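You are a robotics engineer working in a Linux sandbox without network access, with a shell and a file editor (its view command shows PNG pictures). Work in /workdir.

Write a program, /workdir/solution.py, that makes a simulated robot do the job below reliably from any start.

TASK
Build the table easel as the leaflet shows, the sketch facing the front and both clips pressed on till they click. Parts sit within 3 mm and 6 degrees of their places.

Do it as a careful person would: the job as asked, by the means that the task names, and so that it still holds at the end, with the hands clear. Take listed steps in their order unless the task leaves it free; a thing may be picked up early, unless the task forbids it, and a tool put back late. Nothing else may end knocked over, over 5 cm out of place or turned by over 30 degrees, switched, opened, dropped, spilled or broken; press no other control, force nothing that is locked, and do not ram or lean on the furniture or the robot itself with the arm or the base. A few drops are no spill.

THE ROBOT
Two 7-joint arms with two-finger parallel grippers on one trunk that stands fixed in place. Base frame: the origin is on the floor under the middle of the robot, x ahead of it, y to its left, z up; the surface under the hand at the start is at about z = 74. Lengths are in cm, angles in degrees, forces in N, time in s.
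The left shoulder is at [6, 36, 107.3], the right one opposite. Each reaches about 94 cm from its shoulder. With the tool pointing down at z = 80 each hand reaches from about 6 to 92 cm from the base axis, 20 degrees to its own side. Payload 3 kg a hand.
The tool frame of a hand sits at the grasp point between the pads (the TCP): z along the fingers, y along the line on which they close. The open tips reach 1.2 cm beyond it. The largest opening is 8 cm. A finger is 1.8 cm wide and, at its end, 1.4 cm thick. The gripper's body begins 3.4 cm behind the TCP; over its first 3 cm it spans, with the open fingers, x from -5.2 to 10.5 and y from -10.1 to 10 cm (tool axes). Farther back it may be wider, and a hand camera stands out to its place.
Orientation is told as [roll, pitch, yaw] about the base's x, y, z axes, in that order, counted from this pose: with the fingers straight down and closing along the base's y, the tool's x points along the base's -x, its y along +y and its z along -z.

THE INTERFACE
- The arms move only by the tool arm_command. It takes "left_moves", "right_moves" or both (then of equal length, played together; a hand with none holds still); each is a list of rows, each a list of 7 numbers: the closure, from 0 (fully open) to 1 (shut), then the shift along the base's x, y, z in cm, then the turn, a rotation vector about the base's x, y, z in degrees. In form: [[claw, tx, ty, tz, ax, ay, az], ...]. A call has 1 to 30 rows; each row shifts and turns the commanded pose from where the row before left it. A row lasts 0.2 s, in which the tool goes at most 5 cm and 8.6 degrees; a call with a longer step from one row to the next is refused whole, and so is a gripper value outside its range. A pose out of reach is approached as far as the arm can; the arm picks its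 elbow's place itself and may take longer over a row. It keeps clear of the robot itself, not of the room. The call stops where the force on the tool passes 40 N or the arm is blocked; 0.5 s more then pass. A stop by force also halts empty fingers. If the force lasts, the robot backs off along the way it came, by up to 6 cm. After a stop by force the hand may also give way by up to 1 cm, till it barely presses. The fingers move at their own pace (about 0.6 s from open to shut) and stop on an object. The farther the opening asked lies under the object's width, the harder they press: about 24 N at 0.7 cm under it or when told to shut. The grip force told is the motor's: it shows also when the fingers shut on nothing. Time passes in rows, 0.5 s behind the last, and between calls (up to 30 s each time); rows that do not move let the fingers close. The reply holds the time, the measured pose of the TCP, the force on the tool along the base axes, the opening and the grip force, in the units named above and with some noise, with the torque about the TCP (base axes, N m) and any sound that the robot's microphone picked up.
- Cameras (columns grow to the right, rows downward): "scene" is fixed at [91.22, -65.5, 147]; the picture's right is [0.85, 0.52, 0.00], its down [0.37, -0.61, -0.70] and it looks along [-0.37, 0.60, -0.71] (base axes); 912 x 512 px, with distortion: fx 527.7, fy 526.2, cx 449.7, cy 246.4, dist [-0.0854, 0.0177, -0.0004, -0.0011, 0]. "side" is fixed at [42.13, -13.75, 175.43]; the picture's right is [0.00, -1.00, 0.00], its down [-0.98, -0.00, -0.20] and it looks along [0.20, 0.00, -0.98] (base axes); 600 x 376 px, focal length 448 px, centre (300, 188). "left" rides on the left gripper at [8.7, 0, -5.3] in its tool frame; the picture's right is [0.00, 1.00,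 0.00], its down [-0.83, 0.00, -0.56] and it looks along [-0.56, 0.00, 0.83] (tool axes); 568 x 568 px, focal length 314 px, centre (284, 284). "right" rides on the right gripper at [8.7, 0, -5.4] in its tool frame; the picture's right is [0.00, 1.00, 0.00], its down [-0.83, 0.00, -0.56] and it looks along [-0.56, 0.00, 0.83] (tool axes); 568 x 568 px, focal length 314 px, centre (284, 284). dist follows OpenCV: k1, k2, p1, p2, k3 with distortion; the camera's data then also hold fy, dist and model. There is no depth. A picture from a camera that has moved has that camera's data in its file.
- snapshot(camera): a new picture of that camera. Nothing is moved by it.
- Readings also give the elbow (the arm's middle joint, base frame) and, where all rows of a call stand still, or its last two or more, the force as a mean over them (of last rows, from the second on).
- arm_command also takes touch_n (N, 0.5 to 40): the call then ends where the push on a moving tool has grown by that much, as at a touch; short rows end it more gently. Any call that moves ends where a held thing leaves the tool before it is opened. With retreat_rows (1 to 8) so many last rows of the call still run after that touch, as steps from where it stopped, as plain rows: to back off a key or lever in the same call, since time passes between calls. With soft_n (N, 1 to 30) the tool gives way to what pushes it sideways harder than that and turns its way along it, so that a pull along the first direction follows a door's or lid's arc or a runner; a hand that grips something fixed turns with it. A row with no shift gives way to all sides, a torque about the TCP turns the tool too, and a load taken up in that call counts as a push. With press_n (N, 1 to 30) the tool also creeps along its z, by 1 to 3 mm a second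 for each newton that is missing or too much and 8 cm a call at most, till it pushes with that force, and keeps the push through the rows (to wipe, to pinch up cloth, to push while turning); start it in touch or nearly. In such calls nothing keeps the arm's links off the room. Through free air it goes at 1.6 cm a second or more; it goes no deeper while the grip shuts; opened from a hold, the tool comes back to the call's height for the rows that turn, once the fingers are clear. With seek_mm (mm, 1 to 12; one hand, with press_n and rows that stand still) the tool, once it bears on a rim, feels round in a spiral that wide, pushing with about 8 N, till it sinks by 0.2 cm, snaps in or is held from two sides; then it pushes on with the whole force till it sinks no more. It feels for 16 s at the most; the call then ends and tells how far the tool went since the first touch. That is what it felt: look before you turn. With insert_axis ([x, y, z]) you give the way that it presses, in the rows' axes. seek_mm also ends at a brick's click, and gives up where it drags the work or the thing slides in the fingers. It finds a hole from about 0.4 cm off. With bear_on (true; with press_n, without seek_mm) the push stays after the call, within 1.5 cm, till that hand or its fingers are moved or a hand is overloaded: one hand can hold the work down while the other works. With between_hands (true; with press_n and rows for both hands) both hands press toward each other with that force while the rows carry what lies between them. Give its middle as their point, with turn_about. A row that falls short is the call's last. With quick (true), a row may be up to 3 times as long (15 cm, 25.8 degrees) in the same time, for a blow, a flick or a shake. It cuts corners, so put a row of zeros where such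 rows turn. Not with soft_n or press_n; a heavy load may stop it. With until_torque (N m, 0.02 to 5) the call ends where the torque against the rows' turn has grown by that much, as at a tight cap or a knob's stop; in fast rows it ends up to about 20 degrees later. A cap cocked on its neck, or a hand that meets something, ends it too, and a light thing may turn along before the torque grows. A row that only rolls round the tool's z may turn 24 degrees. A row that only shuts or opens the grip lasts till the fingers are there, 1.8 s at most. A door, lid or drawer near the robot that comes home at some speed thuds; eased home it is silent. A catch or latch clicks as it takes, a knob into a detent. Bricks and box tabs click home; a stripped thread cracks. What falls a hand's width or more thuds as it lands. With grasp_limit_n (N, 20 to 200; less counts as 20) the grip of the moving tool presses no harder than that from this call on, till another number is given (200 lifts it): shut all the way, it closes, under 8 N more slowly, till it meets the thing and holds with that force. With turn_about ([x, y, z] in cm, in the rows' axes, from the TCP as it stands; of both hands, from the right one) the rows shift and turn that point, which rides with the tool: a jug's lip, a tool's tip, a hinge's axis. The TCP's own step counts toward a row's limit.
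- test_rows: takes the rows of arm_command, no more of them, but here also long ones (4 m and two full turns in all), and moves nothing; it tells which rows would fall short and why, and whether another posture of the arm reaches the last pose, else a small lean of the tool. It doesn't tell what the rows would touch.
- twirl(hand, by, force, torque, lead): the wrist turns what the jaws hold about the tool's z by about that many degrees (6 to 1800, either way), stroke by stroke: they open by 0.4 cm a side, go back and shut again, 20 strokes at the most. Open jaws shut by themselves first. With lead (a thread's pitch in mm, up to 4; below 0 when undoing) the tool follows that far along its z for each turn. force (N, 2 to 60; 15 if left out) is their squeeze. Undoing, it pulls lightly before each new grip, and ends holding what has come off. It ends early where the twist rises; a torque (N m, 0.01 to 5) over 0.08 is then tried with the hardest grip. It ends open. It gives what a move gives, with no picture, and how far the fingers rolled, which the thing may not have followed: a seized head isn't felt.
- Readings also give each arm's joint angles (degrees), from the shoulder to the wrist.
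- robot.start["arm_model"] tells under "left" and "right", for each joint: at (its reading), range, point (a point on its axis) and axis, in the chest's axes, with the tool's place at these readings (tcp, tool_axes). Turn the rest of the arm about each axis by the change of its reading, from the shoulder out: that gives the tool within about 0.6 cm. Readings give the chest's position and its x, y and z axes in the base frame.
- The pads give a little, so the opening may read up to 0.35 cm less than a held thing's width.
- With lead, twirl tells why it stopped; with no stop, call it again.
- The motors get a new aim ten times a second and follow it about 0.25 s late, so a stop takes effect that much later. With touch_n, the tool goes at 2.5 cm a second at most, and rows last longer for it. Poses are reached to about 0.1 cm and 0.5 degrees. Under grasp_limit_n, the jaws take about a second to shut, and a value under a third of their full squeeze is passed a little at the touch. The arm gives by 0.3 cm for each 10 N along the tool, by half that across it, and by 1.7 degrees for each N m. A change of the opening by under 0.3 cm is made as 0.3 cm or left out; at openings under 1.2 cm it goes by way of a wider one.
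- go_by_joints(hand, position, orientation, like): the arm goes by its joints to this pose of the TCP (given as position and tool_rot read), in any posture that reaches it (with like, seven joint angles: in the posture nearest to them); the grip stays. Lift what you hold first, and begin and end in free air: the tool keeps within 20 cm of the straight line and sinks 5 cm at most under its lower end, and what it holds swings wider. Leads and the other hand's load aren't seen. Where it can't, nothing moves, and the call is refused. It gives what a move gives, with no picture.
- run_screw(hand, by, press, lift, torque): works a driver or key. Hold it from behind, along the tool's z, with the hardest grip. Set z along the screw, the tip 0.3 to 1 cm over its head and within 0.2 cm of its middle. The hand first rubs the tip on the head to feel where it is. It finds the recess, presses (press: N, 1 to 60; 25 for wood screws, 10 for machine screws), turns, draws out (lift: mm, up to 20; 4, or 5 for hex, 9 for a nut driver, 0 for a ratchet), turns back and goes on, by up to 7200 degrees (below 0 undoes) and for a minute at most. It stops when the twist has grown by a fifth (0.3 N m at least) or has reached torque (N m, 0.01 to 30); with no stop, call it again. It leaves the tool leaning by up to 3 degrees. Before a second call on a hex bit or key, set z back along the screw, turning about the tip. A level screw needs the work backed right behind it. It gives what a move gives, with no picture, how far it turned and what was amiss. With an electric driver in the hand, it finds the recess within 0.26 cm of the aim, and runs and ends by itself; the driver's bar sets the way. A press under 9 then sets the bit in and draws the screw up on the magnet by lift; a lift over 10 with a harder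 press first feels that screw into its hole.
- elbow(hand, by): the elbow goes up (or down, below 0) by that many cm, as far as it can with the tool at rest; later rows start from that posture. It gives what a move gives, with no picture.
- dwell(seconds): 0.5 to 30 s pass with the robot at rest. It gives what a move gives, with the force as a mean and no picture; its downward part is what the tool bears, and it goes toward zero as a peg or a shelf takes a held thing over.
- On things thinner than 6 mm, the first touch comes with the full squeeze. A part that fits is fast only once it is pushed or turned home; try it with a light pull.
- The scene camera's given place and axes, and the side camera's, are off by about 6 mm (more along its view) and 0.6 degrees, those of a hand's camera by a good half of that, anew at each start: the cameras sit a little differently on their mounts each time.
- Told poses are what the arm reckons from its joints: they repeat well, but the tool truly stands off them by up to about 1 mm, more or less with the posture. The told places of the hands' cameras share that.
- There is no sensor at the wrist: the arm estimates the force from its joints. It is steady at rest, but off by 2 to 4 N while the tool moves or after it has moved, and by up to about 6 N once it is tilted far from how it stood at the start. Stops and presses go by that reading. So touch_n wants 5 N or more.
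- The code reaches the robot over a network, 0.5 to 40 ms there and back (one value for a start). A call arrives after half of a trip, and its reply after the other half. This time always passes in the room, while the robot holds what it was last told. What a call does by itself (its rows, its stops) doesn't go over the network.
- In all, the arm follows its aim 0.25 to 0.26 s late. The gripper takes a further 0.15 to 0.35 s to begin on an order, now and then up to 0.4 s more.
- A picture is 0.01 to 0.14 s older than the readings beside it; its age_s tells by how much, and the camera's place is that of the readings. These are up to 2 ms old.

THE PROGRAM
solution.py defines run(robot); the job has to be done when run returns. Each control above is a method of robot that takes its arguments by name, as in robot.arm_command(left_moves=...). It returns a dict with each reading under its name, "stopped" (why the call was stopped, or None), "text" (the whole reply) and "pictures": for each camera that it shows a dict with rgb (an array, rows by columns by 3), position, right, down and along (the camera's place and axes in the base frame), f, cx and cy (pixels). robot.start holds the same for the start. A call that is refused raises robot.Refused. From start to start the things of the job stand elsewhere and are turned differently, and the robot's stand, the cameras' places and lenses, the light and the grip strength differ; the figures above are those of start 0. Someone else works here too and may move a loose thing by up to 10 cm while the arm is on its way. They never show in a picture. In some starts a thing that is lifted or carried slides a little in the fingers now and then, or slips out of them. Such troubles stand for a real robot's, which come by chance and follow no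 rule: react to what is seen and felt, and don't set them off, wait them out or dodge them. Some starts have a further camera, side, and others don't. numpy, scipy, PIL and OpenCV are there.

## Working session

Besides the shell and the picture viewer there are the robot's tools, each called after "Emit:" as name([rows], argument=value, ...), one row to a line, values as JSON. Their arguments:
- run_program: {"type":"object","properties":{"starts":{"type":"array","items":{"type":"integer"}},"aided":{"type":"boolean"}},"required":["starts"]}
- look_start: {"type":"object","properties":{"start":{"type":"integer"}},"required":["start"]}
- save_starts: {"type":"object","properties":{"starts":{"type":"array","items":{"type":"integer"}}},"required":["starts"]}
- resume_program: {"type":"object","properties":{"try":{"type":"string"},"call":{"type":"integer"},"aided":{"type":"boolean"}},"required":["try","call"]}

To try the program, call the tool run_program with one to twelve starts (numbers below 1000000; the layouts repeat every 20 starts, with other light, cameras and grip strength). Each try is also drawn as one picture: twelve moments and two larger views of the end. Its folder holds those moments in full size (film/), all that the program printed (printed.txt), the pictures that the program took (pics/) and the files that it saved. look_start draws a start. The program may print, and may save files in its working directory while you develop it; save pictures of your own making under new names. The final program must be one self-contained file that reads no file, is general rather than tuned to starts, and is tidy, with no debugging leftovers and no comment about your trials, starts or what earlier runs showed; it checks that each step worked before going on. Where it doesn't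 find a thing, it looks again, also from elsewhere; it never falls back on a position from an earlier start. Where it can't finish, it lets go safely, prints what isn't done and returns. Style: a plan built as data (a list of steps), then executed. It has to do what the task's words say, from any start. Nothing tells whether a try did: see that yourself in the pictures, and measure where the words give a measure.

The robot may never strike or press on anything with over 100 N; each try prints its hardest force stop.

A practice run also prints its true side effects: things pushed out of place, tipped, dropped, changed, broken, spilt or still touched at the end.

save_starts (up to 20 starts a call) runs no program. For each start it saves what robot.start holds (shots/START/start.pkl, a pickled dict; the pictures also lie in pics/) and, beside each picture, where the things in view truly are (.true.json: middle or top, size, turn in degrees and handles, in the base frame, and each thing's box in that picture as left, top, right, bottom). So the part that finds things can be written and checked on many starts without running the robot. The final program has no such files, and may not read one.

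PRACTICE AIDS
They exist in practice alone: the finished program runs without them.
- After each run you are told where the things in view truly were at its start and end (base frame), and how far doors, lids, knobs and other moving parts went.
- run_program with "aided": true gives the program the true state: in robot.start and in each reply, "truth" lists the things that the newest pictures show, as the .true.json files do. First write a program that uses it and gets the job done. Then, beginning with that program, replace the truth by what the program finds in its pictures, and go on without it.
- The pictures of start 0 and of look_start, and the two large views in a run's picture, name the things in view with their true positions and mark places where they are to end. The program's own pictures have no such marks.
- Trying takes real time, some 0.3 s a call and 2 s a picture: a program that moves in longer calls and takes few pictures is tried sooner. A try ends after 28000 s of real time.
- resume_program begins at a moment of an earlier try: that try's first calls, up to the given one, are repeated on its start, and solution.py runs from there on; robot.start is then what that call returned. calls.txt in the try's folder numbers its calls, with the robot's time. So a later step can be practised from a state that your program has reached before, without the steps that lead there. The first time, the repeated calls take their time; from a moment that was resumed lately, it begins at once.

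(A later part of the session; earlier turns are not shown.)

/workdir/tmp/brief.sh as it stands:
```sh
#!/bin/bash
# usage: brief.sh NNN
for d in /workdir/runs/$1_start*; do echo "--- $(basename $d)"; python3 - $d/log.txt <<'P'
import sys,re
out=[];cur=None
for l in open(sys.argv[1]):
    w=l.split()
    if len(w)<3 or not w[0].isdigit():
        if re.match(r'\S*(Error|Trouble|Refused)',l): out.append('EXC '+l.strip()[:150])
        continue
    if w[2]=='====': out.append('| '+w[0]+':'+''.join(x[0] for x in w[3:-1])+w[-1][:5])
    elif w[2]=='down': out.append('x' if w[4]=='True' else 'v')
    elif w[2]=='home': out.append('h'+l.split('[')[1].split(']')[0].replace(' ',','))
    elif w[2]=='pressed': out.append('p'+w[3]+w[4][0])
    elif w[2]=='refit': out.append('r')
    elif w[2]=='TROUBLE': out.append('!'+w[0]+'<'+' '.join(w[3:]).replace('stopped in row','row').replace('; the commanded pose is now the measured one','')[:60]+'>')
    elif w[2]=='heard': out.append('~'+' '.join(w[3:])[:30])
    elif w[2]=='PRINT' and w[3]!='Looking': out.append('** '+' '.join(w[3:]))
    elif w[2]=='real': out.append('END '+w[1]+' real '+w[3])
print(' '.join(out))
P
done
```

Emit:
run_program(starts=[20,21,22,23,24,25,26,27,28,29,30,31])

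```text
start 20: the program ran to its end; ended at 1013 s after 578 calls; force stops 0; side effects: none; picture: runs/034_start20/film.png
truly, at the start (base frame, cm): easel base middle [58.1, -7.2, 75.0], turned -90.0 degrees; easel side middle [69.9, 24.7, 82.1], turned -85.0 degrees; easel side middle [70.6, 16.7, 82.1], turned -85.0 degrees; cross rail middle [46.0, 14.6, 75.4], turned -108.0 degrees; cross rail middle [65.1, 7.4, 75.4], turned 6.0 degrees; pencil ledge middle [46.8, -13.2, 75.1], turned 94.0 degrees; drawing board middle [72.6, -37.2, 82.2], turned -98.0 degrees; stump cup middle [53.0, -28.1, 77.0], turned 114.0 degrees; board clip middle [66.1, -32.3, 77.9], turned -98.0 degrees; board clip middle [64.9, -40.2, 77.9], turned -98.0 degrees; board holder middle [68.7, -36.7, 76.0], turned -98.0 degrees; slotted rack middle [65.3, 20.2, 74.9], turned -85.0 degrees; brown mailer left inner wall middle [54.6, -56.6, 74.1], turned to 0.0 degrees (shut 90.0, open 0.0); brown mailer left wall top middle [54.6, -59.5, 74.1], turned to 0.0 degrees (shut 90.0, open 0.0); eraser pack middle [72.0, -52.0, 74.9], turned -83.0 degrees; brown mailer left front ear middle [46.2, -62.9, 74.1], turned to -0.0 degrees (shut 90.0, open 0.0)
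truly, at the end (base frame, cm): easel base middle [58.1, -7.2, 75.0], turned -90.0 degrees; easel side middle [58.2, 1.3, 82.3], turned -91.0 degrees; easel side middle [58.1, -10.7, 82.3], turned -90.0 degrees; cross rail middle [62.9, -4.8, 78.0], turned -90.0 degrees; cross rail middle [60.3, -4.8, 88.4], turned 90.0 degrees; pencil ledge middle [54.1, -4.7, 78.9], turned -91.0 degrees; drawing board middle [72.6, -37.2, 82.2], turned -98.0 degrees; stump cup middle [53.0, -28.1, 77.0], turned 114.0 degrees; board clip middle [66.1, -32.3, 77.9], turned -98.0 degrees; board clip middle [64.9, -40.2, 77.9], turned -98.0 degrees
truly, parts that move: brown mailer left inner wall turns from 90 (shut) to 0 (open) degrees: 0 at the start, 0 to 0 on the way, 0 at the end; brown mailer left wall top turns from 90 (shut) to 0 (open) degrees: 0 at the start, 0 to 0 on the way, 0 at the end; brown mailer left front ear turns from 90 (shut) to 0 (open) degrees: -0 at the start, -0 to -0 on the way, -0 at the end; brown mailer left outer wall turns from 90 (shut) to 0 (open) degrees: -0 at the start, -0 to -0 on the way, -0 at the end; brown mailer front wall turns from 90 (shut) to 0 (open) degrees: 0 at the start, 0 to 0 on the way, 0 at the end
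Not done: board, left clip, right clip, cup.

start 21: the program ran to its end; ended at 249 s after 166 calls; force stops 0; side effects: none; picture: runs/034_start21/film.png
truly, at the start (base frame, cm): easel base middle [56.3, 0.7, 75.0], turned -90.0 degrees; easel side middle [57.5, 28.5, 82.1], turned -90.0 degrees; easel side middle [57.5, 20.5, 82.1], turned -90.0 degrees; cross rail middle [37.1, 21.6, 75.4], turned 85.0 degrees; cross rail middle [69.5, 25.5, 75.4], turned -86.0 degrees; pencil ledge middle [39.9, -0.1, 75.1], turned 124.0 degrees; drawing board middle [67.6, -26.3, 82.2], turned -83.0 degrees; stump cup middle [48.7, -21.2, 77.0], turned -60.0 degrees; board clip middle [60.0, -23.1, 77.9], turned -83.0 degrees; board clip middle [60.9, -31.1, 77.9], turned -83.0 degrees; slotted rack middle [52.5, 24.5, 74.9], turned -90.0 degrees; board holder middle [63.6, -26.7, 76.0], turned -83.0 degrees; easel leaflet middle [83.1, 1.2, 87.3], turned -93.0 degrees
truly, at the end (base frame, cm): easel base middle [56.3, 0.6, 75.0], turned -90.0 degrees; easel side middle [56.2, 9.1, 82.3], turned -90.0 degrees; easel side middle [56.3, -2.9, 82.3], turned -90.0 degrees; cross rail middle [37.1, 21.6, 75.4], turned 85.0 degrees; cross rail middle [61.1, 3.1, 78.0], turned -90.0 degrees; pencil ledge middle [39.9, -0.1, 75.1], turned 124.0 degrees; drawing board middle [67.6, -26.3, 82.2], turned -83.0 degrees; stump cup middle [48.7, -21.2, 77.0], turned -60.0 degrees; board clip middle [60.0, -23.1, 77.9], turned -83.0 degrees; board clip middle [60.9, -31.1, 77.9], turned -83.0 degrees; slotted rack middle [52.5, 24.5, 74.9], turned -90.0 degrees; board holder middle [63.6, -26.7, 76.0], turned -83.0 degrees
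truly, parts that move: brown mailer left inner wall turns from 90 (shut) to 0 (open) degrees: 0 at the start, 0 to 0 on the way, 0 at the end; brown mailer left front ear turns from 90 (shut) to 0 (open) degrees: -0 at the start, -0 to -0 on the way, -0 at the end; brown mailer left wall top turns from 90 (shut) to 0 (open) degrees: 0 at the start, 0 to 0 on the way, 0 at the end; brown mailer left outer wall turns from 90 (shut) to 0 (open) degrees: -0 at the start, -0 to -0 on the way, -0 at the end
Not done: top rail, ledge, board, left clip, right clip, cup.

start 22: the program ran to its end; ended at 1024 s after 648 calls; force stops 0; side effects: none; picture: runs/034_start22/film.png
truly, at the start (base frame, cm): easel base middle [67.9, 4.7, 75.0], turned -92.0 degrees; easel side middle [60.1, 34.1, 82.1], turned -94.0 degrees; easel side middle [59.7, 26.1, 82.1], turned -94.0 degrees; cross rail middle [43.4, 8.9, 75.4], turned -47.0 degrees; cross rail middle [54.1, 2.9, 75.4], turned -94.0 degrees; pencil ledge middle [45.7, -24.9, 75.1], turned -33.0 degrees; drawing board middle [67.4, -23.0, 82.2], turned -89.0 degrees; stump cup middle [86.6, -20.9, 77.0], turned -7.0 degrees; board clip middle [60.2, -19.1, 77.9], turned -89.0 degrees; board clip middle [60.3, -27.1, 77.9], turned -89.0 degrees; board holder middle [63.4, -23.1, 76.0], turned -89.0 degrees; slotted rack middle [54.9, 30.5, 74.9], turned -94.0 degrees; eraser pack middle [67.0, -42.0, 74.9], turned -83.0 degrees; brown mailer left inner wall middle [49.6, -46.6, 74.1], turned to 0.0 degrees (shut 90.0, open 0.0); brown mailer left wall top middle [49.6, -49.5, 74.1], turned to 0.0 degrees (shut 90.0, open 0.0); brown mailer left back ear middle [58.0, -52.9, 74.1], turned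 to 0.0 degrees (shut 90.0, open 0.0)
truly, at the end (base frame, cm): easel base middle [67.9, 4.7, 75.0], turned -92.0 degrees; easel side middle [68.2, 13.2, 82.3], turned -92.0 degrees; easel side middle [67.8, 1.2, 82.3], turned -92.0 degrees; cross rail middle [70.2, 7.2, 88.4], turned -92.0 degrees; cross rail middle [72.8, 7.0, 78.0], turned -92.0 degrees; pencil ledge middle [64.2, 7.3, 78.9], turned -92.0 degrees; drawing board middle [67.4, -23.0, 82.2], turned -89.0 degrees; stump cup middle [86.6, -20.9, 77.0], turned -7.0 degrees; board clip middle [60.2, -19.1, 77.9], turned -89.0 degrees; board clip middle [60.3, -27.1, 77.9], turned -89.0 degrees; slotted rack middle [54.9, 30.5, 74.9], turned -94.0 degrees; board holder middle [63.4, -23.1, 76.0], turned -89.0 degrees; brown mailer left inner wall middle [49.6, -46.6, 74.1], turned to 0.0 degrees (shut 90.0, open 0.0)
truly, parts that move: brown mailer left inner wall turns from 90 (shut) to 0 (open) degrees: 0 at the start, 0 to 0 on the way, 0 at the end; brown mailer left wall top turns from 90 (shut) to 0 (open) degrees: 0 at the start, 0 to 0 on the way, 0 at the end; brown mailer left back ear turns from 90 (shut) to 0 (open) degrees: 0 at the start, 0 to 0 on the way, 0 at the end; brown mailer left front ear turns from 90 (shut) to 0 (open) degrees: -0 at the start, -0 to -0 on the way, -0 at the end; brown mailer front wall turns from 90 (shut) to 0 (open) degrees: 0 at the start, 0 to 0 on the way, 0 at the end; brown mailer left outer wall turns from 90 (shut) to 0 (open) degrees: -0 at the start, -0 to -0 on the way, -0 at the end; brown mailer left lid wing turns from 90 (shut) to 0 (open) degrees: 0 at the start, 0 to 0 on the way, 0 at the end
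Not done: board, left clip, right clip, cup.

start 23: the program ran to its end; ended at 891 s after 510 calls; force stops 0; side effects: none; picture: runs/034_start23/film.png
truly, at the start (base frame, cm): easel base middle [65.5, 0.0, 75.0], turned -90.0 degrees; easel side middle [74.5, 26.9, 82.1], turned -98.0 degrees; easel side middle [73.4, 19.0, 82.1], turned -98.0 degrees; cross rail middle [50.6, 16.2, 74.4], turned -91.0 degrees; cross rail middle [54.3, 20.9, 74.4], turned 87.0 degrees; pencil ledge middle [61.3, -27.6, 75.1], turned 91.0 degrees; drawing board middle [81.4, -29.4, 82.2], turned -93.0 degrees; stump cup middle [85.9, 1.8, 77.0], turned 13.0 degrees; board clip middle [74.4, -25.1, 77.9], turned -93.0 degrees; board clip middle [74.0, -33.1, 77.9], turned -93.0 degrees; slotted rack middle [69.0, 23.6, 74.9], turned -98.0 degrees; brown mailer left inner wall middle [59.6, -51.6, 74.1], turned to 0.0 degrees (shut 90.0, open 0.0)
truly, at the end (base frame, cm): easel base middle [65.5, 0.0, 75.0], turned -90.0 degrees; easel side middle [65.5, 8.5, 82.3], turned -90.0 degrees; easel side middle [65.5, -3.5, 82.3], turned -90.0 degrees; cross rail middle [70.3, 2.5, 78.0], turned -90.0 degrees; cross rail middle [67.7, 2.5, 88.4], turned -90.0 degrees; pencil ledge middle [61.6, 2.5, 78.9], turned -90.0 degrees; drawing board middle [81.4, -29.4, 82.2], turned -93.0 degrees; stump cup middle [85.9, 1.8, 77.0], turned 13.0 degrees; board clip middle [74.4, -25.1, 77.9], turned -93.0 degrees; board clip middle [74.0, -33.1, 77.9], turned -93.0 degrees
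truly, parts that move: brown mailer left inner wall turns from 90 (shut) to 0 (open) degrees: 0 at the start, 0 to 0 on the way, 0 at the end; brown mailer left front ear turns from 90 (shut) to 0 (open) degrees: -0 at the start, -0 to -0 on the way, -0 at the end; brown mailer front wall turns from 90 (shut) to 0 (open) degrees: 0 at the start, 0 to 0 on the way, 0 at the end; brown mailer left wall top turns from 90 (shut) to 0 (open) degrees: 0 at the start, 0 to 0 on the way, 0 at the end; brown mailer left outer wall turns from 90 (shut) to 0 (open) degrees: -0 at the start, -0 to -0 on the way, -0 at the end; brown mailer left back ear turns from 90 (shut) to 0 (open) degrees: 0 at the start, 0 to 0 on the way, 0 at the end
Not done: board, left clip, right clip, cup.

start 24: the program ran to its end; ended at 578 s after 410 calls; force stops 0; side effects: none; picture: runs/034_start24/film.png
truly, at the start (base frame, cm): easel base middle [52.0, 10.3, 75.0], turned 2.0 degrees; easel side middle [60.2, 36.0, 82.1], turned -83.0 degrees; easel side middle [61.2, 28.1, 82.1], turned -83.0 degrees; cross rail middle [39.4, 27.8, 75.4], turned 84.0 degrees; cross rail middle [45.9, 30.2, 76.2], turned -83.0 degrees; pencil ledge middle [43.0, -3.6, 75.1], turned 9.0 degrees; drawing board middle [61.2, -21.7, 82.2], turned -98.0 degrees; stump cup middle [69.1, 7.4, 77.0], turned -131.0 degrees; board clip middle [54.7, -16.7, 77.9], turned -98.0 degrees; board clip middle [53.5, -24.7, 77.9], turned -98.0 degrees; slotted rack middle [55.8, 31.4, 74.9], turned -83.0 degrees; board holder middle [57.2, -21.2, 76.0], turned -98.0 degrees; eraser pack middle [62.0, -37.0, 74.9], turned -83.0 degrees; easel leaflet middle [86.0, 21.0, 87.3], turned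 -95.0 degrees; brown mailer left inner wall middle [44.6, -41.6, 74.1], turned to 0.0 degrees (shut 90.0, open 0.0); brown mailer left wall top middle [44.6, -44.5, 74.1], turned to 0.0 degrees (shut 90.0, open 0.0)
truly, at the end (base frame, cm): easel base middle [52.0, 10.3, 75.0], turned 2.0 degrees; easel side middle [55.5, 10.4, 82.3], turned 1.0 degrees; easel side middle [43.5, 10.1, 82.3], turned 1.0 degrees; cross rail middle [49.5, 12.4, 88.4], turned -179.0 degrees; cross rail middle [49.4, 15.0, 78.0], turned -178.0 degrees; pencil ledge middle [49.5, 6.2, 78.9], turned 2.0 degrees; drawing board middle [49.5, 9.6, 86.8], turned 2.0 degrees; stump cup middle [61.1, 13.6, 77.8], turned -179.0 degrees; board clip middle [43.9, 11.9, 93.5], turned 1.0 degrees; board clip middle [54.9, 12.2, 93.5], turned 1.0 degrees; slotted rack middle [55.8, 31.4, 74.9], turned -83.0 degrees; board holder middle [57.2, -21.2, 76.0], turned -98.0 degrees; brown mailer left inner wall middle [44.6, -41.6, 74.1], turned to 0.0 degrees (shut 90.0, open 0.0); brown mailer left wall top middle [44.6, -44.5, 74.1], turned to 0.0 degrees (shut 90.0, open 0.0); eraser pack middle [62.0, -37.0, 74.9], turned -83.0 degrees; brown mailer left outer wall middle [44.6, -47.5, 74.1], turned to -0.0 degrees (shut 90.0, open 0.0)
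truly, parts that move: brown mailer left inner wall turns from 90 (shut) to 0 (open) degrees: 0 at the start, 0 to 0 on the way, 0 at the end; brown mailer left wall top turns from 90 (shut) to 0 (open) degrees: 0 at the start, 0 to 0 on the way, 0 at the end; brown mailer left back ear turns from 90 (shut) to 0 (open) degrees: 0 at the start, 0 to 0 on the way, 0 at the end; brown mailer left outer wall turns from 90 (shut) to 0 (open) degrees: -0 at the start, -0 to -0 on the way, -0 at the end; brown mailer left lid wing turns from 90 (shut) to 0 (open) degrees: 0 at the start, 0 to 0 on the way, 0 at the end; brown mailer front wall turns from 90 (shut) to 0 (open) degrees: 0 at the start, 0 to 0 on the way, 0 at the end; brown mailer left front ear turns from 90 (shut) to 0 (open) degrees: -0 at the start, -0 to -0 on the way, -0 at the end
The easel is built.

start 25: the program ran to its end; ended at 952 s after 512 calls; force stops 0; side effects: none; picture: runs/034_start25/film.png
truly, at the start (base frame, cm): easel base middle [43.6, 7.3, 75.0], turned -90.0 degrees; easel side middle [52.5, 33.5, 82.1], turned -90.0 degrees; easel side middle [52.5, 25.5, 82.1], turned -90.0 degrees; cross rail middle [61.1, 12.1, 75.4], turned -118.0 degrees; cross rail middle [28.6, 28.9, 75.4], turned 82.0 degrees; pencil ledge middle [31.5, 8.0, 75.1], turned -90.0 degrees; drawing board middle [50.1, -22.1, 82.2], turned -115.0 degrees; stump cup middle [30.8, -14.5, 77.0], turned -38.0 degrees; board clip middle [45.3, -15.4, 77.9], turned -115.0 degrees; board clip middle [41.9, -22.7, 77.9], turned -115.0 degrees; slotted rack middle [47.5, 29.5, 74.9], turned -90.0 degrees; board holder middle [46.5, -20.4, 76.0], turned -115.0 degrees; easel leaflet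 middle [76.9, 7.9, 87.3], turned -90.0 degrees; eraser pack middle [57.0, -42.0, 74.9], turned -83.0 degrees
truly, at the end (base frame, cm): easel base middle [43.6, 7.3, 75.0], turned -90.0 degrees; easel side middle [43.5, 15.8, 82.3], turned -90.0 degrees; easel side middle [43.6, 3.7, 82.3], turned -90.0 degrees; cross rail middle [48.3, 9.8, 78.0], turned 90.0 degrees; cross rail middle [45.7, 9.8, 88.4], turned 90.0 degrees; pencil ledge middle [39.6, 9.7, 78.9], turned -90.0 degrees; drawing board middle [50.1, -22.1, 82.2], turned -115.0 degrees; stump cup middle [30.8, -14.5, 77.0], turned -38.0 degrees; board clip middle [45.3, -15.4, 77.9], turned -115.0 degrees; board clip middle [41.9, -22.7, 77.9], turned -115.0 degrees; slotted rack middle [47.5, 29.5, 74.9], turned -90.0 degrees; board holder middle [46.5, -20.4, 76.0], turned -115.0 degrees; eraser pack middle [57.0, -42.0, 74.9], turned -83.0 degrees; brown mailer left inner wall middle [39.6, -46.6, 74.1], turned to 0.0 degrees (shut 90.0, open 0.0)
truly, parts that move: brown mailer left inner wall turns from 90 (shut) to 0 (open) degrees: 0 at the start, 0 to 0 on the way, 0 at the end; brown mailer left wall top turns from 90 (shut) to 0 (open) degrees: 0 at the start, 0 to 0 on the way, 0 at the end; brown mailer left back ear turns from 90 (shut) to 0 (open) degrees: 0 at the start, 0 to 0 on the way, 0 at the end; brown mailer left outer wall turns from 90 (shut) to 0 (open) degrees: -0 at the start, -0 to -0 on the way, -0 at the end; brown mailer left front ear turns from 90 (shut) to 0 (open) degrees: -0 at the start, -0 to -0 on the way, -0 at the end; brown mailer front wall turns from 90 (shut) to 0 (open) degrees: 0 at the start, 0 to 0 on the way, 0 at the end
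Not done: ledge, board, left clip, right clip, cup.

start 26: the program ran to its end; ended at 329 s after 254 calls; force stops 0; side effects: none; picture: runs/034_start26/film.png
truly, at the start (base frame, cm): easel base middle [54.5, 10.6, 75.0], turned -83.0 degrees; easel side middle [59.1, 37.6, 82.1], turned -90.0 degrees; easel side middle [59.1, 29.6, 82.1], turned -90.0 degrees; cross rail middle [49.1, 33.7, 76.2], turned -90.0 degrees; cross rail middle [37.1, 32.5, 75.4], turned -87.0 degrees; pencil ledge middle [40.2, 1.3, 75.1], turned -100.0 degrees; drawing board middle [71.3, -15.9, 82.2], turned -102.0 degrees; stump cup middle [67.7, 15.0, 77.0], turned 48.0 degrees; board clip middle [65.0, -10.6, 77.9], turned -102.0 degrees; board clip middle [63.4, -18.4, 77.9], turned -102.0 degrees; board holder middle [67.4, -15.1, 76.0], turned -102.0 degrees; slotted rack middle [54.1, 33.6, 74.9], turned -90.0 degrees; eraser pack middle [67.0, -37.0, 74.9], turned -83.0 degrees; easel leaflet middle [86.4, 20.4, 87.3], turned -82.0 degrees
truly, at the end (base frame, cm): easel base middle [54.5, 10.6, 75.0], turned -83.0 degrees; easel side middle [53.5, 19.1, 82.3], turned -83.0 degrees; easel side middle [54.9, 7.1, 82.3], turned -83.0 degrees; cross rail middle [59.0, 13.6, 78.0], turned -83.0 degrees; cross rail middle [56.4, 13.3, 88.4], turned -83.0 degrees; pencil ledge middle [40.2, 1.3, 75.1], turned -100.0 degrees; drawing board middle [71.3, -15.9, 82.2], turned -102.0 degrees; stump cup middle [67.7, 15.0, 77.0], turned 48.0 degrees; board clip middle [65.0, -10.6, 77.9], turned -102.0 degrees; board clip middle [63.4, -18.4, 77.9], turned -102.0 degrees; slotted rack middle [54.1, 33.6, 74.9], turned -90.0 degrees; brown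 mailer left inner wall middle [49.6, -41.6, 74.1], turned to 0.0 degrees (shut 90.0, open 0.0); brown mailer left wall top middle [49.6, -44.5, 74.1], turned to 0.0 degrees (shut 90.0, open 0.0)
truly, parts that move: brown mailer left inner wall turns from 90 (shut) to 0 (open) degrees: 0 at the start, 0 to 0 on the way, 0 at the end; brown mailer left wall top turns from 90 (shut) to 0 (open) degrees: 0 at the start, 0 to 0 on the way, 0 at the end; brown mailer left outer wall turns from 90 (shut) to 0 (open) degrees: -0 at the start, -0 to -0 on the way, -0 at the end; brown mailer left front ear turns from 90 (shut) to 0 (open) degrees: -0 at the start, -0 to -0 on the way, -0 at the end; brown mailer left back ear turns from 90 (shut) to 0 (open) degrees: 0 at the start, 0 to 0 on the way, 0 at the end; brown mailer front wall turns from 90 (shut) to 0 (open) degrees: 0 at the start, 0 to 0 on the way, 0 at the end
Not done: ledge, board, left clip, right clip, cup.

start 27: the program ran to its end; ended at 857 s after 559 calls; force stops 0; side effects: none; picture: runs/034_start27/film.png
truly, at the start (base frame, cm): easel base middle [49.0, 7.0, 75.0], turned -15.0 degrees; easel side middle [49.7, 34.5, 82.1], turned -91.0 degrees; easel side middle [49.5, 26.5, 82.1], turned -91.0 degrees; cross rail middle [39.6, 30.8, 76.2], turned -91.0 degrees; cross rail middle [27.6, 25.1, 75.4], turned -86.0 degrees; pencil ledge middle [29.3, 5.0, 75.1], turned -91.0 degrees; drawing board middle [57.4, -15.2, 82.2], turned -62.0 degrees; stump cup middle [29.2, -12.8, 77.0], turned 65.0 degrees; board clip middle [49.2, -15.1, 77.9], turned -62.0 degrees; board clip middle [53.0, -22.2, 77.9], turned -62.0 degrees; slotted rack middle [44.6, 30.7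, 74.9], turned -91.0 degrees; easel leaflet middle [76.7, 3.6, 87.3], turned -87.0 degrees; board holder middle [53.9, -17.1, 76.0], turned -62.0 degrees; eraser pack middle [57.0, -42.0, 74.9], turned -83.0 degrees
truly, at the end (base frame, cm): easel base middle [49.0, 7.0, 75.0], turned -15.0 degrees; easel side middle [40.8, 9.1, 82.3], turned -15.0 degrees; easel side middle [52.4, 6.0, 82.3], turned -15.0 degrees; cross rail middle [47.2, 9.7, 88.4], turned -15.0 degrees; cross rail middle [47.9, 12.2, 78.0], turned -15.0 degrees; pencil ledge middle [45.6, 3.7, 78.9], turned -15.0 degrees; drawing board middle [46.5, 7.0, 86.8], turned -15.0 degrees; stump cup middle [63.8, 38.0, 77.0], turned -91.0 degrees; board clip middle [41.8, 10.7, 93.5], turned -15.0 degrees; board clip middle [52.4, 7.9, 93.5], turned -15.0 degrees; slotted rack middle [44.6, 30.7, 74.9], turned -91.0 degrees; board holder middle [53.9, -17.1, 76.0], turned -62.0 degrees; eraser pack middle [57.0, -42.0, 74.9], turned -83.0 degrees; brown mailer left inner wall middle [39.6, -46.6, 74.1], turned to 0.0 degrees (shut 90.0, open 0.0)
truly, parts that move: brown mailer left inner wall turns from 90 (shut) to 0 (open) degrees: 0 at the start, 0 to 0 on the way, 0 at the end; brown mailer left wall top turns from 90 (shut) to 0 (open) degrees: 0 at the start, 0 to 0 on the way, 0 at the end; brown mailer left back ear turns from 90 (shut) to 0 (open) degrees: 0 at the start, 0 to 0 on the way, 0 at the end; brown mailer left outer wall turns from 90 (shut) to 0 (open) degrees: -0 at the start, -0 to -0 on the way, -0 at the end; brown mailer left front ear turns from 90 (shut) to 0 (open) degrees: -0 at the start, -0 to -0 on the way, -0 at the end; brown mailer front wall turns from 90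 (shut) to 0 (open) degrees: 0 at the start, 0 to 0 on the way, 0 at the end; brown mailer left lid wing turns from 90 (shut) to 0 (open) degrees: 0 at the start, 0 to 0 on the way, 0 at the end
Not done: cup.

start 28: the program ran to its end; ended at 691 s after 465 calls; force stops 0; side effects: none; picture: runs/034_start28/film.png
truly, at the start (base frame, cm): easel base middle [65.8, 4.4, 75.0], turned 45.0 degrees; easel side middle [76.4, 34.7, 82.1], turned -90.0 degrees; easel side middle [76.4, 26.7, 82.1], turned -90.0 degrees; cross rail middle [53.7, 33.1, 75.4], turned -66.0 degrees; cross rail middle [61.4, 30.6, 76.2], turned -90.0 degrees; pencil ledge middle [47.5, -9.4, 75.1], turned -87.0 degrees; drawing board middle [81.4, -21.1, 82.2], turned -80.0 degrees; stump cup middle [63.3, -33.1, 77.0], turned 39.0 degrees; board clip middle [73.6, -18.4, 77.9], turned -80.0 degrees; board clip middle [75.0, -26.2, 77.9], turned -80.0 degrees; slotted rack middle [71.4, 30.7, 74.9], turned -90.0 degrees; brown mailer left inner wall middle [59.6, -46.6, 74.1], turned to 0.0 degrees (shut 90.0, open 0.0); board holder middle [77.5, -21.8, 76.0], turned -80.0 degrees; brown mailer left wall top middle [59.6, -49.5, 74.1], turned to 0.0 degrees (shut 90.0, open 0.0); brown mailer left front ear middle [51.1, -52.9, 74.1], turned to -0.0 degrees (shut 90.0, open 0.0)
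truly, at the end (base frame, cm): easel base middle [65.8, 4.4, 75.0], turned 45.0 degrees; easel side middle [68.3, 6.8, 82.3], turned 45.0 degrees; easel side middle [59.8, -1.7, 82.3], turned 45.0 degrees; cross rail middle [60.7, 5.9, 78.0], turned 45.0 degrees; cross rail middle [62.5, 4.1, 88.4], turned 45.0 degrees; pencil ledge middle [66.9, -0.3, 78.9], turned 45.0 degrees; drawing board middle [64.6, 2.2, 86.8], turned 45.0 degrees; stump cup middle [70.2, 13.0, 77.8], turned -45.0 degrees; board clip middle [66.7, 7.8, 93.5], turned 45.0 degrees; board clip middle [59.0, 0.0, 93.5], turned -135.0 degrees
truly, parts that move: brown mailer left inner wall turns from 90 (shut) to 0 (open) degrees: 0 at the start, 0 to 0 on the way, 0 at the end; brown mailer left wall top turns from 90 (shut) to 0 (open) degrees: 0 at the start, 0 to 0 on the way, 0 at the end; brown mailer left front ear turns from 90 (shut) to 0 (open) degrees: -0 at the start, -0 to -0 on the way, -0 at the end; brown mailer left outer wall turns from 90 (shut) to 0 (open) degrees: -0 at the start, -0 to -0 on the way, -0 at the end; brown mailer front wall turns from 90 (shut) to 0 (open) degrees: 0 at the start, 0 to 0 on the way, 0 at the end; brown mailer left lid wing turns from 90 (shut) to 0 (open) degrees: 0 at the start, 0 to 0 on the way, 0 at the end; brown mailer left back ear turns from 90 (shut) to 0 (open) degrees: 0 at the start, 0 to 0 on the way, 0 at the end
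The easel is built.

start 29: the program ran to its end; ended at 565 s after 406 calls; force stops 0; side effects: none; picture: runs/034_start29/film.png
truly, at the start (base frame, cm): easel base middle [53.2, -5.1, 75.0], turned -39.0 degrees; easel side middle [58.1, 22.9, 82.1], turned -93.0 degrees; easel side middle [57.7, 14.9, 82.1], turned -93.0 degrees; cross rail middle [71.5, 10.4, 75.4], turned -105.0 degrees; cross rail middle [42.9, 19.6, 76.2], turned -93.0 degrees; pencil ledge middle [34.1, 3.0, 75.1], turned -79.0 degrees; drawing board middle [63.5, -35.2, 82.2], turned -124.0 degrees; stump cup middle [34.4, -11.6, 77.0], turned -107.0 degrees; board clip middle [59.8, -27.8, 77.9], turned -124.0 degrees; board clip middle [55.3, -34.5, 77.9], turned -124.0 degrees; board holder middle [60.2, -32.9, 76.0], turned -124.0 degrees; slotted rack middle [52.9, 19.2, 74.9], turned -93.0 degrees; easel leaflet middle [86.5, 2.0, 87.3], turned -93.0 degrees; eraser pack middle [62.0, -52.0, 74.9], turned -83.0 degrees; brown mailer left inner wall middle [44.6, -56.6, 74.1], turned to 0.0 degrees (shut 90.0, open 0.0); brown mailer left wall top middle [44.6, -59.5, 74.1], turned to 0.0 degrees (shut 90.0, open 0.0)
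truly, at the end (base frame, cm): easel base middle [53.2, -5.1, 75.0], turned -39.0 degrees; easel side middle [46.6, 0.2, 82.3], turned -39.0 degrees; easel side middle [56.0, -7.3, 82.3], turned -39.0 degrees; cross rail middle [52.7, -1.8, 88.4], turned 141.0 degrees; cross rail middle [54.4, 0.2, 78.0], turned -39.0 degrees; pencil ledge middle [48.7, -6.6, 78.9], turned -39.0 degrees; drawing board middle [51.0, -4.1, 86.8], turned -39.0 degrees; stump cup middle [62.3, -8.6, 77.8], turned -129.0 degrees; board clip middle [48.2, 1.3, 93.5], turned 141.0 degrees; board clip middle [56.8, -5.6, 93.5], turned -39.0 degrees; slotted rack middle [52.9, 19.2, 74.9], turned -93.0 degrees; board holder middle [60.2, -32.9, 76.0], turned -124.0 degrees
truly, parts that move: brown mailer left inner wall turns from 90 (shut) to 0 (open) degrees: 0 at the start, 0 to 0 on the way, 0 at the end; brown mailer left wall top turns from 90 (shut) to 0 (open) degrees: 0 at the start, 0 to 0 on the way, 0 at the end; brown mailer left front ear turns from 90 (shut) to 0 (open) degrees: -0 at the start, -0 to -0 on the way, -0 at the end; brown mailer left outer wall turns from 90 (shut) to 0 (open) degrees: -0 at the start, -0 to -0 on the way, -0 at the end; brown mailer left back ear turns from 90 (shut) to 0 (open) degrees: 0 at the start, 0 to 0 on the way, 0 at the end; brown mailer left lid wing turns from 90 (shut) to 0 (open) degrees: 0 at the start, 0 to 0 on the way, 0 at the end; brown mailer front wall turns from 90 (shut) to 0 (open) degrees: 0 at the start, 0 to 0 on the way, 0 at the end
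The easel is built.

start 30: the program ran to its end; ended at 667 s after 439 calls; force stops 0; side effects: none; picture: runs/034_start30/film.png
truly, at the start (base frame, cm): easel base middle [49.1, 10.0, 75.0], turned 114.0 degrees; easel side middle [54.2, 38.7, 82.1], turned -90.0 degrees; easel side middle [54.3, 30.7, 82.1], turned -90.0 degrees; cross rail middle [29.2, 22.0, 75.4], turned 71.0 degrees; cross rail middle [39.3, 34.5, 76.2], turned -90.0 degrees; pencil ledge middle [32.5, 2.5, 75.1], turned -92.0 degrees; drawing board middle [47.7, -19.5, 82.2], turned -91.0 degrees; stump cup middle [33.4, -11.1, 77.0], turned 67.0 degrees; board clip middle [40.6, -15.3, 77.9], turned -91.0 degrees; board clip middle [40.4, -23.3, 77.9], turned -91.0 degrees; board holder middle [43.7, -19.4, 76.0], turned -91.0 degrees; easel leaflet middle [75.4, -1.9, 87.3], turned -83.0 degrees; slotted rack middle [49.3, 34.6, 74.9], turned -90.0 degrees; eraser pack middle [57.0, -37.0, 74.9], turned -83.0 degrees; brown mailer left inner wall middle [39.6, -41.6, 74.1], turned to 0.0 degrees (shut 90.0, open 0.0); brown mailer left wall top middle [39.6, -44.5, 74.1], turned to 0.0 degrees (shut 90.0, open 0.0)
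truly, at the end (base frame, cm): easel base middle [49.1, 10.0, 75.0], turned 114.0 degrees; easel side middle [47.8, 13.2, 82.3], turned 114.0 degrees; easel side middle [52.6, 2.2, 82.3], turned 114.0 degrees; cross rail middle [45.8, 5.9, 78.0], turned 114.0 degrees; cross rail middle [48.2, 6.9, 88.4], turned -66.0 degrees; pencil ledge middle [53.8, 9.3, 78.9], turned 114.0 degrees; drawing board middle [50.7, 8.0, 86.8], turned 114.0 degrees; stump cup middle [42.7, 17.2, 77.8], turned -157.0 degrees; board clip middle [46.3, 12.1, 93.5], turned -66.0 degrees; board clip middle [50.7, 2.0, 93.5], turned 114.0 degrees; board holder middle [43.7, -19.4, 76.0], turned -92.0 degrees; slotted rack middle [49.3, 34.6, 74.9], turned -90.0 degrees; eraser pack middle [57.0, -37.0, 74.9], turned -83.0 degrees; brown mailer left inner wall middle [39.6, -41.6, 74.1], turned to 0.0 degrees (shut 90.0, open 0.0); brown mailer left wall top middle [39.6, -44.5, 74.1], turned to 0.0 degrees (shut 90.0, open 0.0); brown mailer left outer wall middle [39.6, -47.5, 74.1], turned to -0.0 degrees (shut 90.0, open 0.0)
truly, parts that move: brown mailer left inner wall turns from 90 (shut) to 0 (open) degrees: 0 at the start, 0 to 0 on the way, 0 at the end; brown mailer left wall top turns from 90 (shut) to 0 (open) degrees: 0 at the start, 0 to 0 on the way, 0 at the end; brown mailer left back ear turns from 90 (shut) to 0 (open) degrees: 0 at the start, 0 to 0 on the way, 0 at the end; brown mailer left lid wing turns from 90 (shut) to 0 (open) degrees: 0 at the start, 0 to 0 on the way, 0 at the end; brown mailer front wall turns from 90 (shut) to 0 (open) degrees: 0 at the start, 0 to 0 on the way, 0 at the end; brown mailer left outer wall turns from 90 (shut) to 0 (open)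 degrees: -0 at the start, -0 to -0 on the way, -0 at the end; brown mailer left front ear turns from 90 (shut) to 0 (open) degrees: -0 at the start, -0 to -0 on the way, -0 at the end; brown mailer back wall turns from 90 (shut) to 0 (open) degrees: -0 at the start, -0 to -0 on the way, -0 at the end
The easel is built.

start 31: the program ran to its end; ended at 627 s after 444 calls; force stops 0; side effects: none; picture: runs/034_start31/film.png
truly, at the start (base frame, cm): easel base middle [55.3, -4.0, 75.0], turned -99.0 degrees; easel side middle [72.5, 33.5, 82.1], turned -90.0 degrees; easel side middle [72.5, 25.5, 82.1], turned -90.0 degrees; cross rail middle [49.8, 22.1, 75.4], turned 94.0 degrees; cross rail middle [57.5, 29.5, 76.2], turned -90.0 degrees; pencil ledge middle [81.2, 7.0, 75.1], turned -53.0 degrees; drawing board middle [78.5, -13.7, 82.2], turned -78.0 degrees; stump cup middle [56.5, -27.8, 77.0], turned -168.0 degrees; board clip middle [70.6, -11.3, 77.9], turned -78.0 degrees; board clip middle [72.3, -19.2, 77.9], turned -78.0 degrees; slotted rack middle [67.5, 29.5, 74.9], turned -90.0 degrees; board holder middle [74.6, -14.6, 76.0], turned -78.0 degrees; brown mailer left inner wall middle [59.6, -46.6, 74.1], turned to 0.0 degrees (shut 90.0, open 0.0); brown mailer left wall top middle [59.6, -49.5, 74.1], turned to 0.0 degrees (shut 90.0, open 0.0); brown mailer left front ear middle [51.1, -52.9, 74.1], turned to -0.0 degrees (shut 90.0, open 0.0); brown mailer left outer wall middle [59.6, -52.5, 74.1], turned to -0.0 degrees (shut 90.0, open 0.0)
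truly, at the end (base frame, cm): easel base middle [55.3, -4.0, 75.0], turned -99.0 degrees; easel side middle [56.6, 4.4, 82.3], turned -99.0 degrees; easel side middle [54.7, -7.4, 82.3], turned -99.0 degrees; cross rail middle [60.4, -2.3, 78.0], turned 81.0 degrees; cross rail middle [57.8, -1.8, 88.4], turned -99.0 degrees; pencil ledge middle [51.7, -0.8, 78.9], turned -99.0 degrees; drawing board middle [55.1, -1.3, 86.8], turned -99.0 degrees; stump cup middle [56.8, -13.5, 77.8], turned 81.0 degrees; board clip middle [58.3, 3.7, 93.5], turned -99.0 degrees; board clip middle [56.6, -7.1, 93.5], turned -99.0 degrees
truly, parts that move: brown mailer left inner wall turns from 90 (shut) to 0 (open) degrees: 0 at the start, 0 to 0 on the way, 0 at the end; brown mailer left wall top turns from 90 (shut) to 0 (open) degrees: 0 at the start, 0 to 0 on the way, 0 at the end; brown mailer left front ear turns from 90 (shut) to 0 (open) degrees: -0 at the start, -0 to -0 on the way, -0 at the end; brown mailer left outer wall turns from 90 (shut) to 0 (open) degrees: -0 at the start, -0 to -0 on the way, -0 at the end; brown mailer front wall turns from 90 (shut) to 0 (open) degrees: 0 at the start, 0 to 0 on the way, 0 at the end; brown mailer left back ear turns from 90 (shut) to 0 (open) degrees: 0 at the start, 0 to 0 on the way, 0 at the end; brown mailer left lid wing turns from 90 (shut) to 0 (open) degrees: 0 at the start, 0 to 0 on the way, 0 at the end
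The easel is built.
```

```bash
cd /workdir; tmp/brief.sh 034 | cut -c1-900
```

```text
--- 034_start20
| 20:rside !28<the fingers did not get round the part> | 53:rside v h-0.01 | 88:lside r v h-0.01 | 122:lrail v v v v h-0.07,-0.03 | 174:trail v v x v x x x x x v h0.06,0.04 | 260:ledge !263<the part is not where it was> | 290:ledge v v r v r h0.01,-0.03 | 336:board !336<no grip leads from where the board is to its seat> | 356:board !356<no grip leads from where the board is to its seat> | 376:board !376<no grip leads from where the board is to its seat> | 396:board !396<no grip leads from where the board is to its seat> | 416:board !416<no grip leads from where the board is to its seat> | 436:board !436<no grip leads from where the board is to its seat> | 456:board !456<no grip leads from where the board is to its seat> | 476:board !476<no grip leads from where the board is to its seat> | 496:board !496<no grip leads from where the board is to its seat> | 516:board !516<no grip leads fro
--- 034_start21
| 20:rside v h-0.04 | 55:lside v h-0.02 | 89:lrail r v v v v h0.05,0.14 | 140:trail !140<there is no clear way for the right hand> | 142:trail !142<there is no clear way for the right hand> | 144:trail !144<there is no clear way for the right hand> | 146:trail !146<there is no clear way for the right hand> | 148:trail !148<there is no clear way for the right hand> | 150:trail !150<there is no clear way for the right hand> | 152:trail !152<there is no clear way for the right hand> | 154:trail !154<there is no clear way for the right hand> | 156:trail !156<there is no clear way for the right hand> | 158:trail !158<there is no clear way for the right hand> | 160:trail !160<there is no clear way for the right hand> | 162:trail !162<there is no clear way for the right hand>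 ** Not done: top rail, ledge, board, left clip, right clip, cup. END 249s real 524.82
--- 034_start22
| 20:rside v h-0.04 | 55:lside v h-0.07 | 89:lrail v v v v v h-0.01,-0.02 | 146:trail r v v v v h0.01,0.03 | 198:ledge v v h-0.01,0.02 | 238:board !245<the fingers did not get round the part> | 272:board !279<the fingers did not get round the part> | 306:board !313<the fingers did not get round the part> | 340:board !347<the fingers did not get round the part> | 374:board !381<the fingers did not get round the part> | 408:board !415<the fingers did not get round the part> | 442:board !449<the fingers did not get round the part> | 476:board !483<the fingers did not get round the part> | 510:board !517<the fingers did not get round the part> | 544:board !551<the fingers did not get round the part> | 578:board !585<the fingers did not get round the part> | 612:board !619<the fingers did not get round the part> ** Not done: board, left clip, right clip, cup. END 1024s real 1393.96
--- 034_start23
| 20:rside v h-0.04 | 55:lside v h0 | 89:lrail | 112:lrail v v v v h0.01,0.06 | 154:trail | 179:trail v v v v v h0.05,0.06 | 227:ledge v r v h0.03,-0.02 | 268:board !268<no grip leads from where the board is to its seat> | 288:board !288<no grip leads from where the board is to its seat> | 308:board !308<no grip leads from where the board is to its seat> | 328:board !328<no grip leads from where the board is to its seat> | 348:board !348<no grip leads from where the board is to its seat> | 368:board !368<no grip leads from where the board is to its seat> | 388:board !388<no grip leads from where the board is to its seat> | 408:board !408<no grip leads from where the board is to its seat> | 428:board !428<no grip leads from where the board is to its seat> | 448:board !448<no grip leads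 from where the board is to its seat> | 468:board !468<no grip leads from where the board is to its seat>
--- 034_start24
| 20:lside v h0.03 | 56:rside v h-0.06 | 91:lrail v v v v h0.01,0.04 | 142:trail r v v v v h-0.01,0.01 | 193:ledge v v h0,0.06 | 234:board r r v r h-0.08 r | 269:lclip r v r v h0.12 ~snap p18T | 310:rclip v v h0.06 ~snap p18T | 354:cup v h-0.06 ** The easel is built. END 578s real 1050.28
--- 034_start25
| 20:rside v h-0.01 | 55:lside v h-0.02 | 89:lrail !99<row 4 (left hand): the held thing left the tool> | 127:lrail r v v v v h0.01,0.05 | 179:trail v v v v h0.11,0.05 | 230:ledge r v v h0.15,0.08 r !263<the part is not in its seat> | 290:ledge !290<no grip leads from where the ledge is to its seat> | 310:ledge !310<no grip leads from where the ledge is to its seat> | 330:ledge !330<no grip leads from where the ledge is to its seat> | 350:ledge !350<no grip leads from where the ledge is to its seat> | 370:ledge !370<no grip leads from where the ledge is to its seat> | 390:ledge !390<no grip leads from where the ledge is to its seat> | 410:ledge !410<no grip leads from where the ledge is to its seat> | 430:ledge !430<no grip leads from where the ledge is to its seat> | 450:ledge !450<no grip leads from where the ledge is to its seat> | 470:ledge !470<no grip leads from where the ledge is 
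--- 034_start26
| 20:rside v h-0.01 | 55:lside v h-0.02 | 89:lrail v r v r v v v v h0.06,0.08 | 153:trail v v v v h0.04,0.08 | 204:ledge !205<the right hand fell short> | 208:ledge !209<the right hand fell short> | 212:ledge !213<the right hand fell short> | 216:ledge !217<the right hand fell short> | 220:ledge !221<the right hand fell short> | 224:ledge !225<the right hand fell short> | 228:ledge !229<the right hand fell short> | 232:ledge !233<the right hand fell short> | 236:ledge !237<the right hand fell short> | 240:ledge !241<the right hand fell short> | 244:ledge !245<the right hand fell short> | 248:ledge !249<the right hand fell short> ** Not done: ledge, board, left clip, right clip, cup. END 329s real 647.56
--- 034_start27
| 20:rside v h-0.04 | 48:lside v h0.04 | 74:lrail v v v v v h-0.03,0.01 | 132:trail r v v v v h-0.04,0.02 | 184:ledge v v v h0,0.09 r | 229:board v h-0.04 r | 264:lclip r v v v h-0.04 ~snap p18T | 317:rclip r v v v h0.1 ~snap p18T | 367:cup !379<there is no room for the hand at the seat> | 391:cup | 400:cup !412<there is no room for the hand at the seat> | 423:cup !426<there is no room for the hand at the seat> | 437:cup !440<there is no room for the hand at the seat> | 451:cup !454<there is no room for the hand at the seat> | 465:cup !468<there is no room for the hand at the seat> | 479:cup !482<there is no room for the hand at the seat> | 493:cup !496<there is no room for the hand at the seat> | 507:cup !510<there is no room for the hand at the seat> | 521:cup !524<there is no room for the hand at the seat> | 535:cup !538<there is no room for the hand at the seat> ** Not done: cup. END
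--- 034_start28
| 20:lside v h-0.09 | 55:rside v h-0.05 | 89:lrail v v v v h-0.01,0.05 | 141:trail v v v v h0.01,0.02 | 193:ledge !196<the part is not where it was> | 225:ledge v v v h0.03,0.01 | 271:board r r v r h-0.03 | 306:rclip v v h-0.01 ~snap p18T r | 354:lclip v x v h0.08 ~snap p18T | 409:cup v h-0.05 ** The easel is built. END 691s real 1228.53
--- 034_start29
| 20:rside v h-0.04 | 55:lside v h0 | 89:lrail v v v v h0.05,0.07 | 140:trail r v v v v h0.02,0.01 | 191:ledge v v h0.05,0.1 | 231:board v h-0.07 r | 258:lclip v r v v h0.08 ~snap p18T | 304:rclip r v v h0.02 ~snap p18T | 352:cup r v r h0.03 r ** The easel is built. END 564s real 1047.86
--- 034_start30
| 20:lside v h-0.04 | 56:rside r r v h-0.03 | 92:lrail v v v v h-0.02,0.01 | 134:trail v r v v v v h0.03,0.03 | 190:ledge | 213:ledge v v v h0.43,0.4 h0.27,0.27 h-0.16,-0.14 | 247:board v h-0.04 | 283:rclip v v h0.14 ~snap p18T r | 331:lclip v v h0.19 ~snap p18T | 372:cup !382<there is no clear way for the left hand> | 394:cup v h-0.03 ** The easel is built. END 667s real 1213.7
--- 034_start31
| 20:rside v h-0.01 | 55:lside v h0.03 | 89:lrail v v v v h-0.03,0.01 | 140:trail v v v r v v h0.02,0.06 | 198:ledge v v h-0.01,0.07 | 240:board v h-0.05 | 274:lclip !281<the fingers did not get round the part> | 306:lclip v v h0.07 ~snap p18T | 347:rclip v v h0.12 ~snap p18T | 388:cup v h-0.03 ** The easel is built. END 627s real 1113.35
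```

```bash
cd /workdir; show(){ awk -v a=$2 -v b=$3 '$1+0>=a && $1+0<=b' runs/034_start$1/log.txt | cut -c1-${4:-210}; echo; }; show 20 20 28; show 20 260 263; show 20 330 356 | grep -v seated; show 22 238 245; show 28 193 196; show 31 274 281
```

```text
20 22s seeking base 0 False 0
20 22s seeking base 8 False 0.94
20 22s found base 0.94 [58.17 -7.3 75.03] [0 0 1]
20 22s seeking rack 0 False 0
20 22s seeking rack 8 False 0.9
20 22s found rack 0.9 [65.34 20.19 74.91] [0 0 1]
20 22s seeking holder 0 False 0
20 22s seeking holder 8 False 0.8
20 22s found holder 0.8 [68.75 -36.72 76.07] [0 0 1]
20 22s seeking side 6 False 0.91
20 22s found side 0.91 [70.69 16.68 82.11] [0 0 1]
20 22s seeking side 4 False 0.86
20 22s found side 0.86 [69.92 24.64 82.12] [0 0 1]
20 22s seeking board 3 False 0.58
20 22s seeking board 14 False 0.58
20 22s seeking board 8 True 0.58
20 22s found board 0.58 [72.73 -37.29 82.31] [0 0.01 1]
20 22s seeking clip 4 False 0.85
20 22s found clip 0.85 [66.14 -32.29 77.95] [0 0.03 1]
20 22s seeking clip 3 False 0.8
20 22s found clip 0.8 [64.98 -40.22 77.95] [0 0.03 1]
20 22s seeking ledge 1 False 0.15
20 22s seeking ledge 14 False 0.83
20 22s found ledge 0.83 [46.93 -13.27 75.17] [0 0 1]
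20 22s seeking rail 4 False 0.01
20 22s seeking rail 14 False 0.85
20 22s found rail 0.85 [46.07 14.55 75.39] [0 0 1]
20 22s seeking rail 4 False 0.01
20 22s seeking rail 14 False 0.76
20 22s found rail 0.76 [65.2 7.4 75.42] [0 0.01 1]
20 22s seeking cup 1 False 0
20 22s seeking cup 14 False 0.7
20 22s found cup 0.7 [53.1 -28.13 77.03] [0 0 1]
20 22s ==== right side
20 22s way right side put in left [0 0.7 12.3] 0.9 0.21 [58.13 -10.8 74.81] None
24 65s relocate side 0.96 0.92 146 (0.92 [0.95 0.85 0.86]) [-0.06 -0.04 -0.01] [0.02 -0.12 -0.21]
27 68s relocate side 0.95 0.51 236 (0.8 [0.94 0.71 0.31]) [-0.02 0 0.05] [0.05 -0.02 -0.05]
28 70s PRINT Looking again, because the fingers did not get round the part.
28 70s TROUBLE the fingers did not get round the part

260 355s measure si 0.79/275 si 0.94/266 ra 0.93/177 ba 0.68/500 [0.02 0 0.06]
260 355s released 0.89 [0.03 0.03 0.03 0.22 0.05 -0.01]
260 355s ==== ledge
260 355s way ledge hand over right [8.3 0 1.8] 2.9 3.24 [45.95 -0.11 92.34] [-8.8 0 1.5]
263 379s relocate ledge 0 0 366 (0 [0 0 0]) [-0.12 -0.04 0] [0 0 0.55]
263 379s PRINT Looking again, because the part is not where it was.
263 379s TROUBLE the part is not where it was

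331 484s measure si 0.99/84 si 0.87/156 ra 0.83/53 ra 0.99/81 ba 0.64/308 [-0.01 0.01 -0.06]
331 484s measure si 0.99/86 si 0.87/157 ra 0.88/53 ra 0.99/81 ba 0.64/309 le 0.65/275 [0.01 0.02 -0.02]
331 484s at [-0.2 -0.01] [[0.04 0.01] [0.01 0.03]] 0.03
336 489s measure si 0.98/127 si 0.90/267 ra 0.98/121 ra 0.95/110 ba 0.79/400 [-0.02 0.03 -0.05]
336 489s released 0.86 [0.06 -0.01 -0.08 0.09 -0.79 -0.22]
336 489s ==== board
336 489s PRINT Looking again, because no grip leads from where the board is to its seat.
336 489s TROUBLE no grip leads from where the board is to its seat
356 529s measure si 0.93/508 si 0.83/289 ra 0.94/252 ra 0.94/549 le 0.91/744 ba 0.91/1065 [-0.02 0 -0.01]
356 529s ==== board
356 529s PRINT Looking again, because no grip leads from where the board is to its seat.
356 529s TROUBLE no grip leads from where the board is to its seat

238 311s measure si 0.96/225 si 0.99/72 ra 0.89/64 ra 1.00/111 ba 0.72/432 [-0.07 0.09 -0.11]
238 311s released 0.88 [0.02 0.07 0.02 -0.02 -0.02 -0.17]
238 311s ==== board
238 311s way board put in right [2.5 0 13.3] 0.6 23.49 [65.13 7.16 79.56] None
241 320s relocate board 0.78 0.9 219 (0.94 [0.7 0.97 0.79]) [-0.11 -0.05 0.05] [-0.02 0.03 -0.05]
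244 323s relocate board 0.37 0.37 192 (0.76 [0.61 0.9 0.17]) [0.04 0.03 0.07] [0.02 -0.12 -0.02]
245 325s PRINT Looking again, because the fingers did not get round the part.
245 325s TROUBLE the fingers did not get round the part

193 268s measure si 0.94/240 si 0.88/203 ra 0.89/151 ba 0.85/489 [-0.01 -0.03 0.03]
193 268s released 0.97 [-0.02 0.01 0.03 -0.04 -0.04 -0.1]
193 268s ==== ledge
193 268s way ledge put in left [8.8 0 1.8] 2.9 22.58 [66.8 -0.21 77.78] None
196 281s relocate ledge 0.28 0.26 224 (0.31 [0.06 0.36 0.24]) [0.01 0.5 0.02] [0.03 0 0.63]
196 281s PRINT Looking again, because the part is not where it was.
196 281s TROUBLE the part is not where it was

274 371s measure si 0.88/100 si 0.86/118 ra 1.00/110 ra 0.93/169 le 0.63/331 ba 0.90/377 [0 0.06 0.12]
274 371s released 0.91 [0.02 0 -0.08 0.09 0.07 -0.16]
274 371s ==== left clip
274 371s way left clip put in right [0 0 2] 1.3 23.52 [57.96 3.67 92.37] None
277 382s relocate clip 0.98 1 60 (1 [1 1 1]) [0.05 -0.05 0.04] [-1.42 -0.01 -0.74]
280 385s relocate clip 0.81 0.56 109 (0.56 [0.41 0.62 0.52]) [-0.01 -0.05 -0.01] [-0.35 0 -1.85]
281 387s PRINT Looking again, because the fingers did not get round the part.
281 387s TROUBLE the fingers did not get round the part
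```

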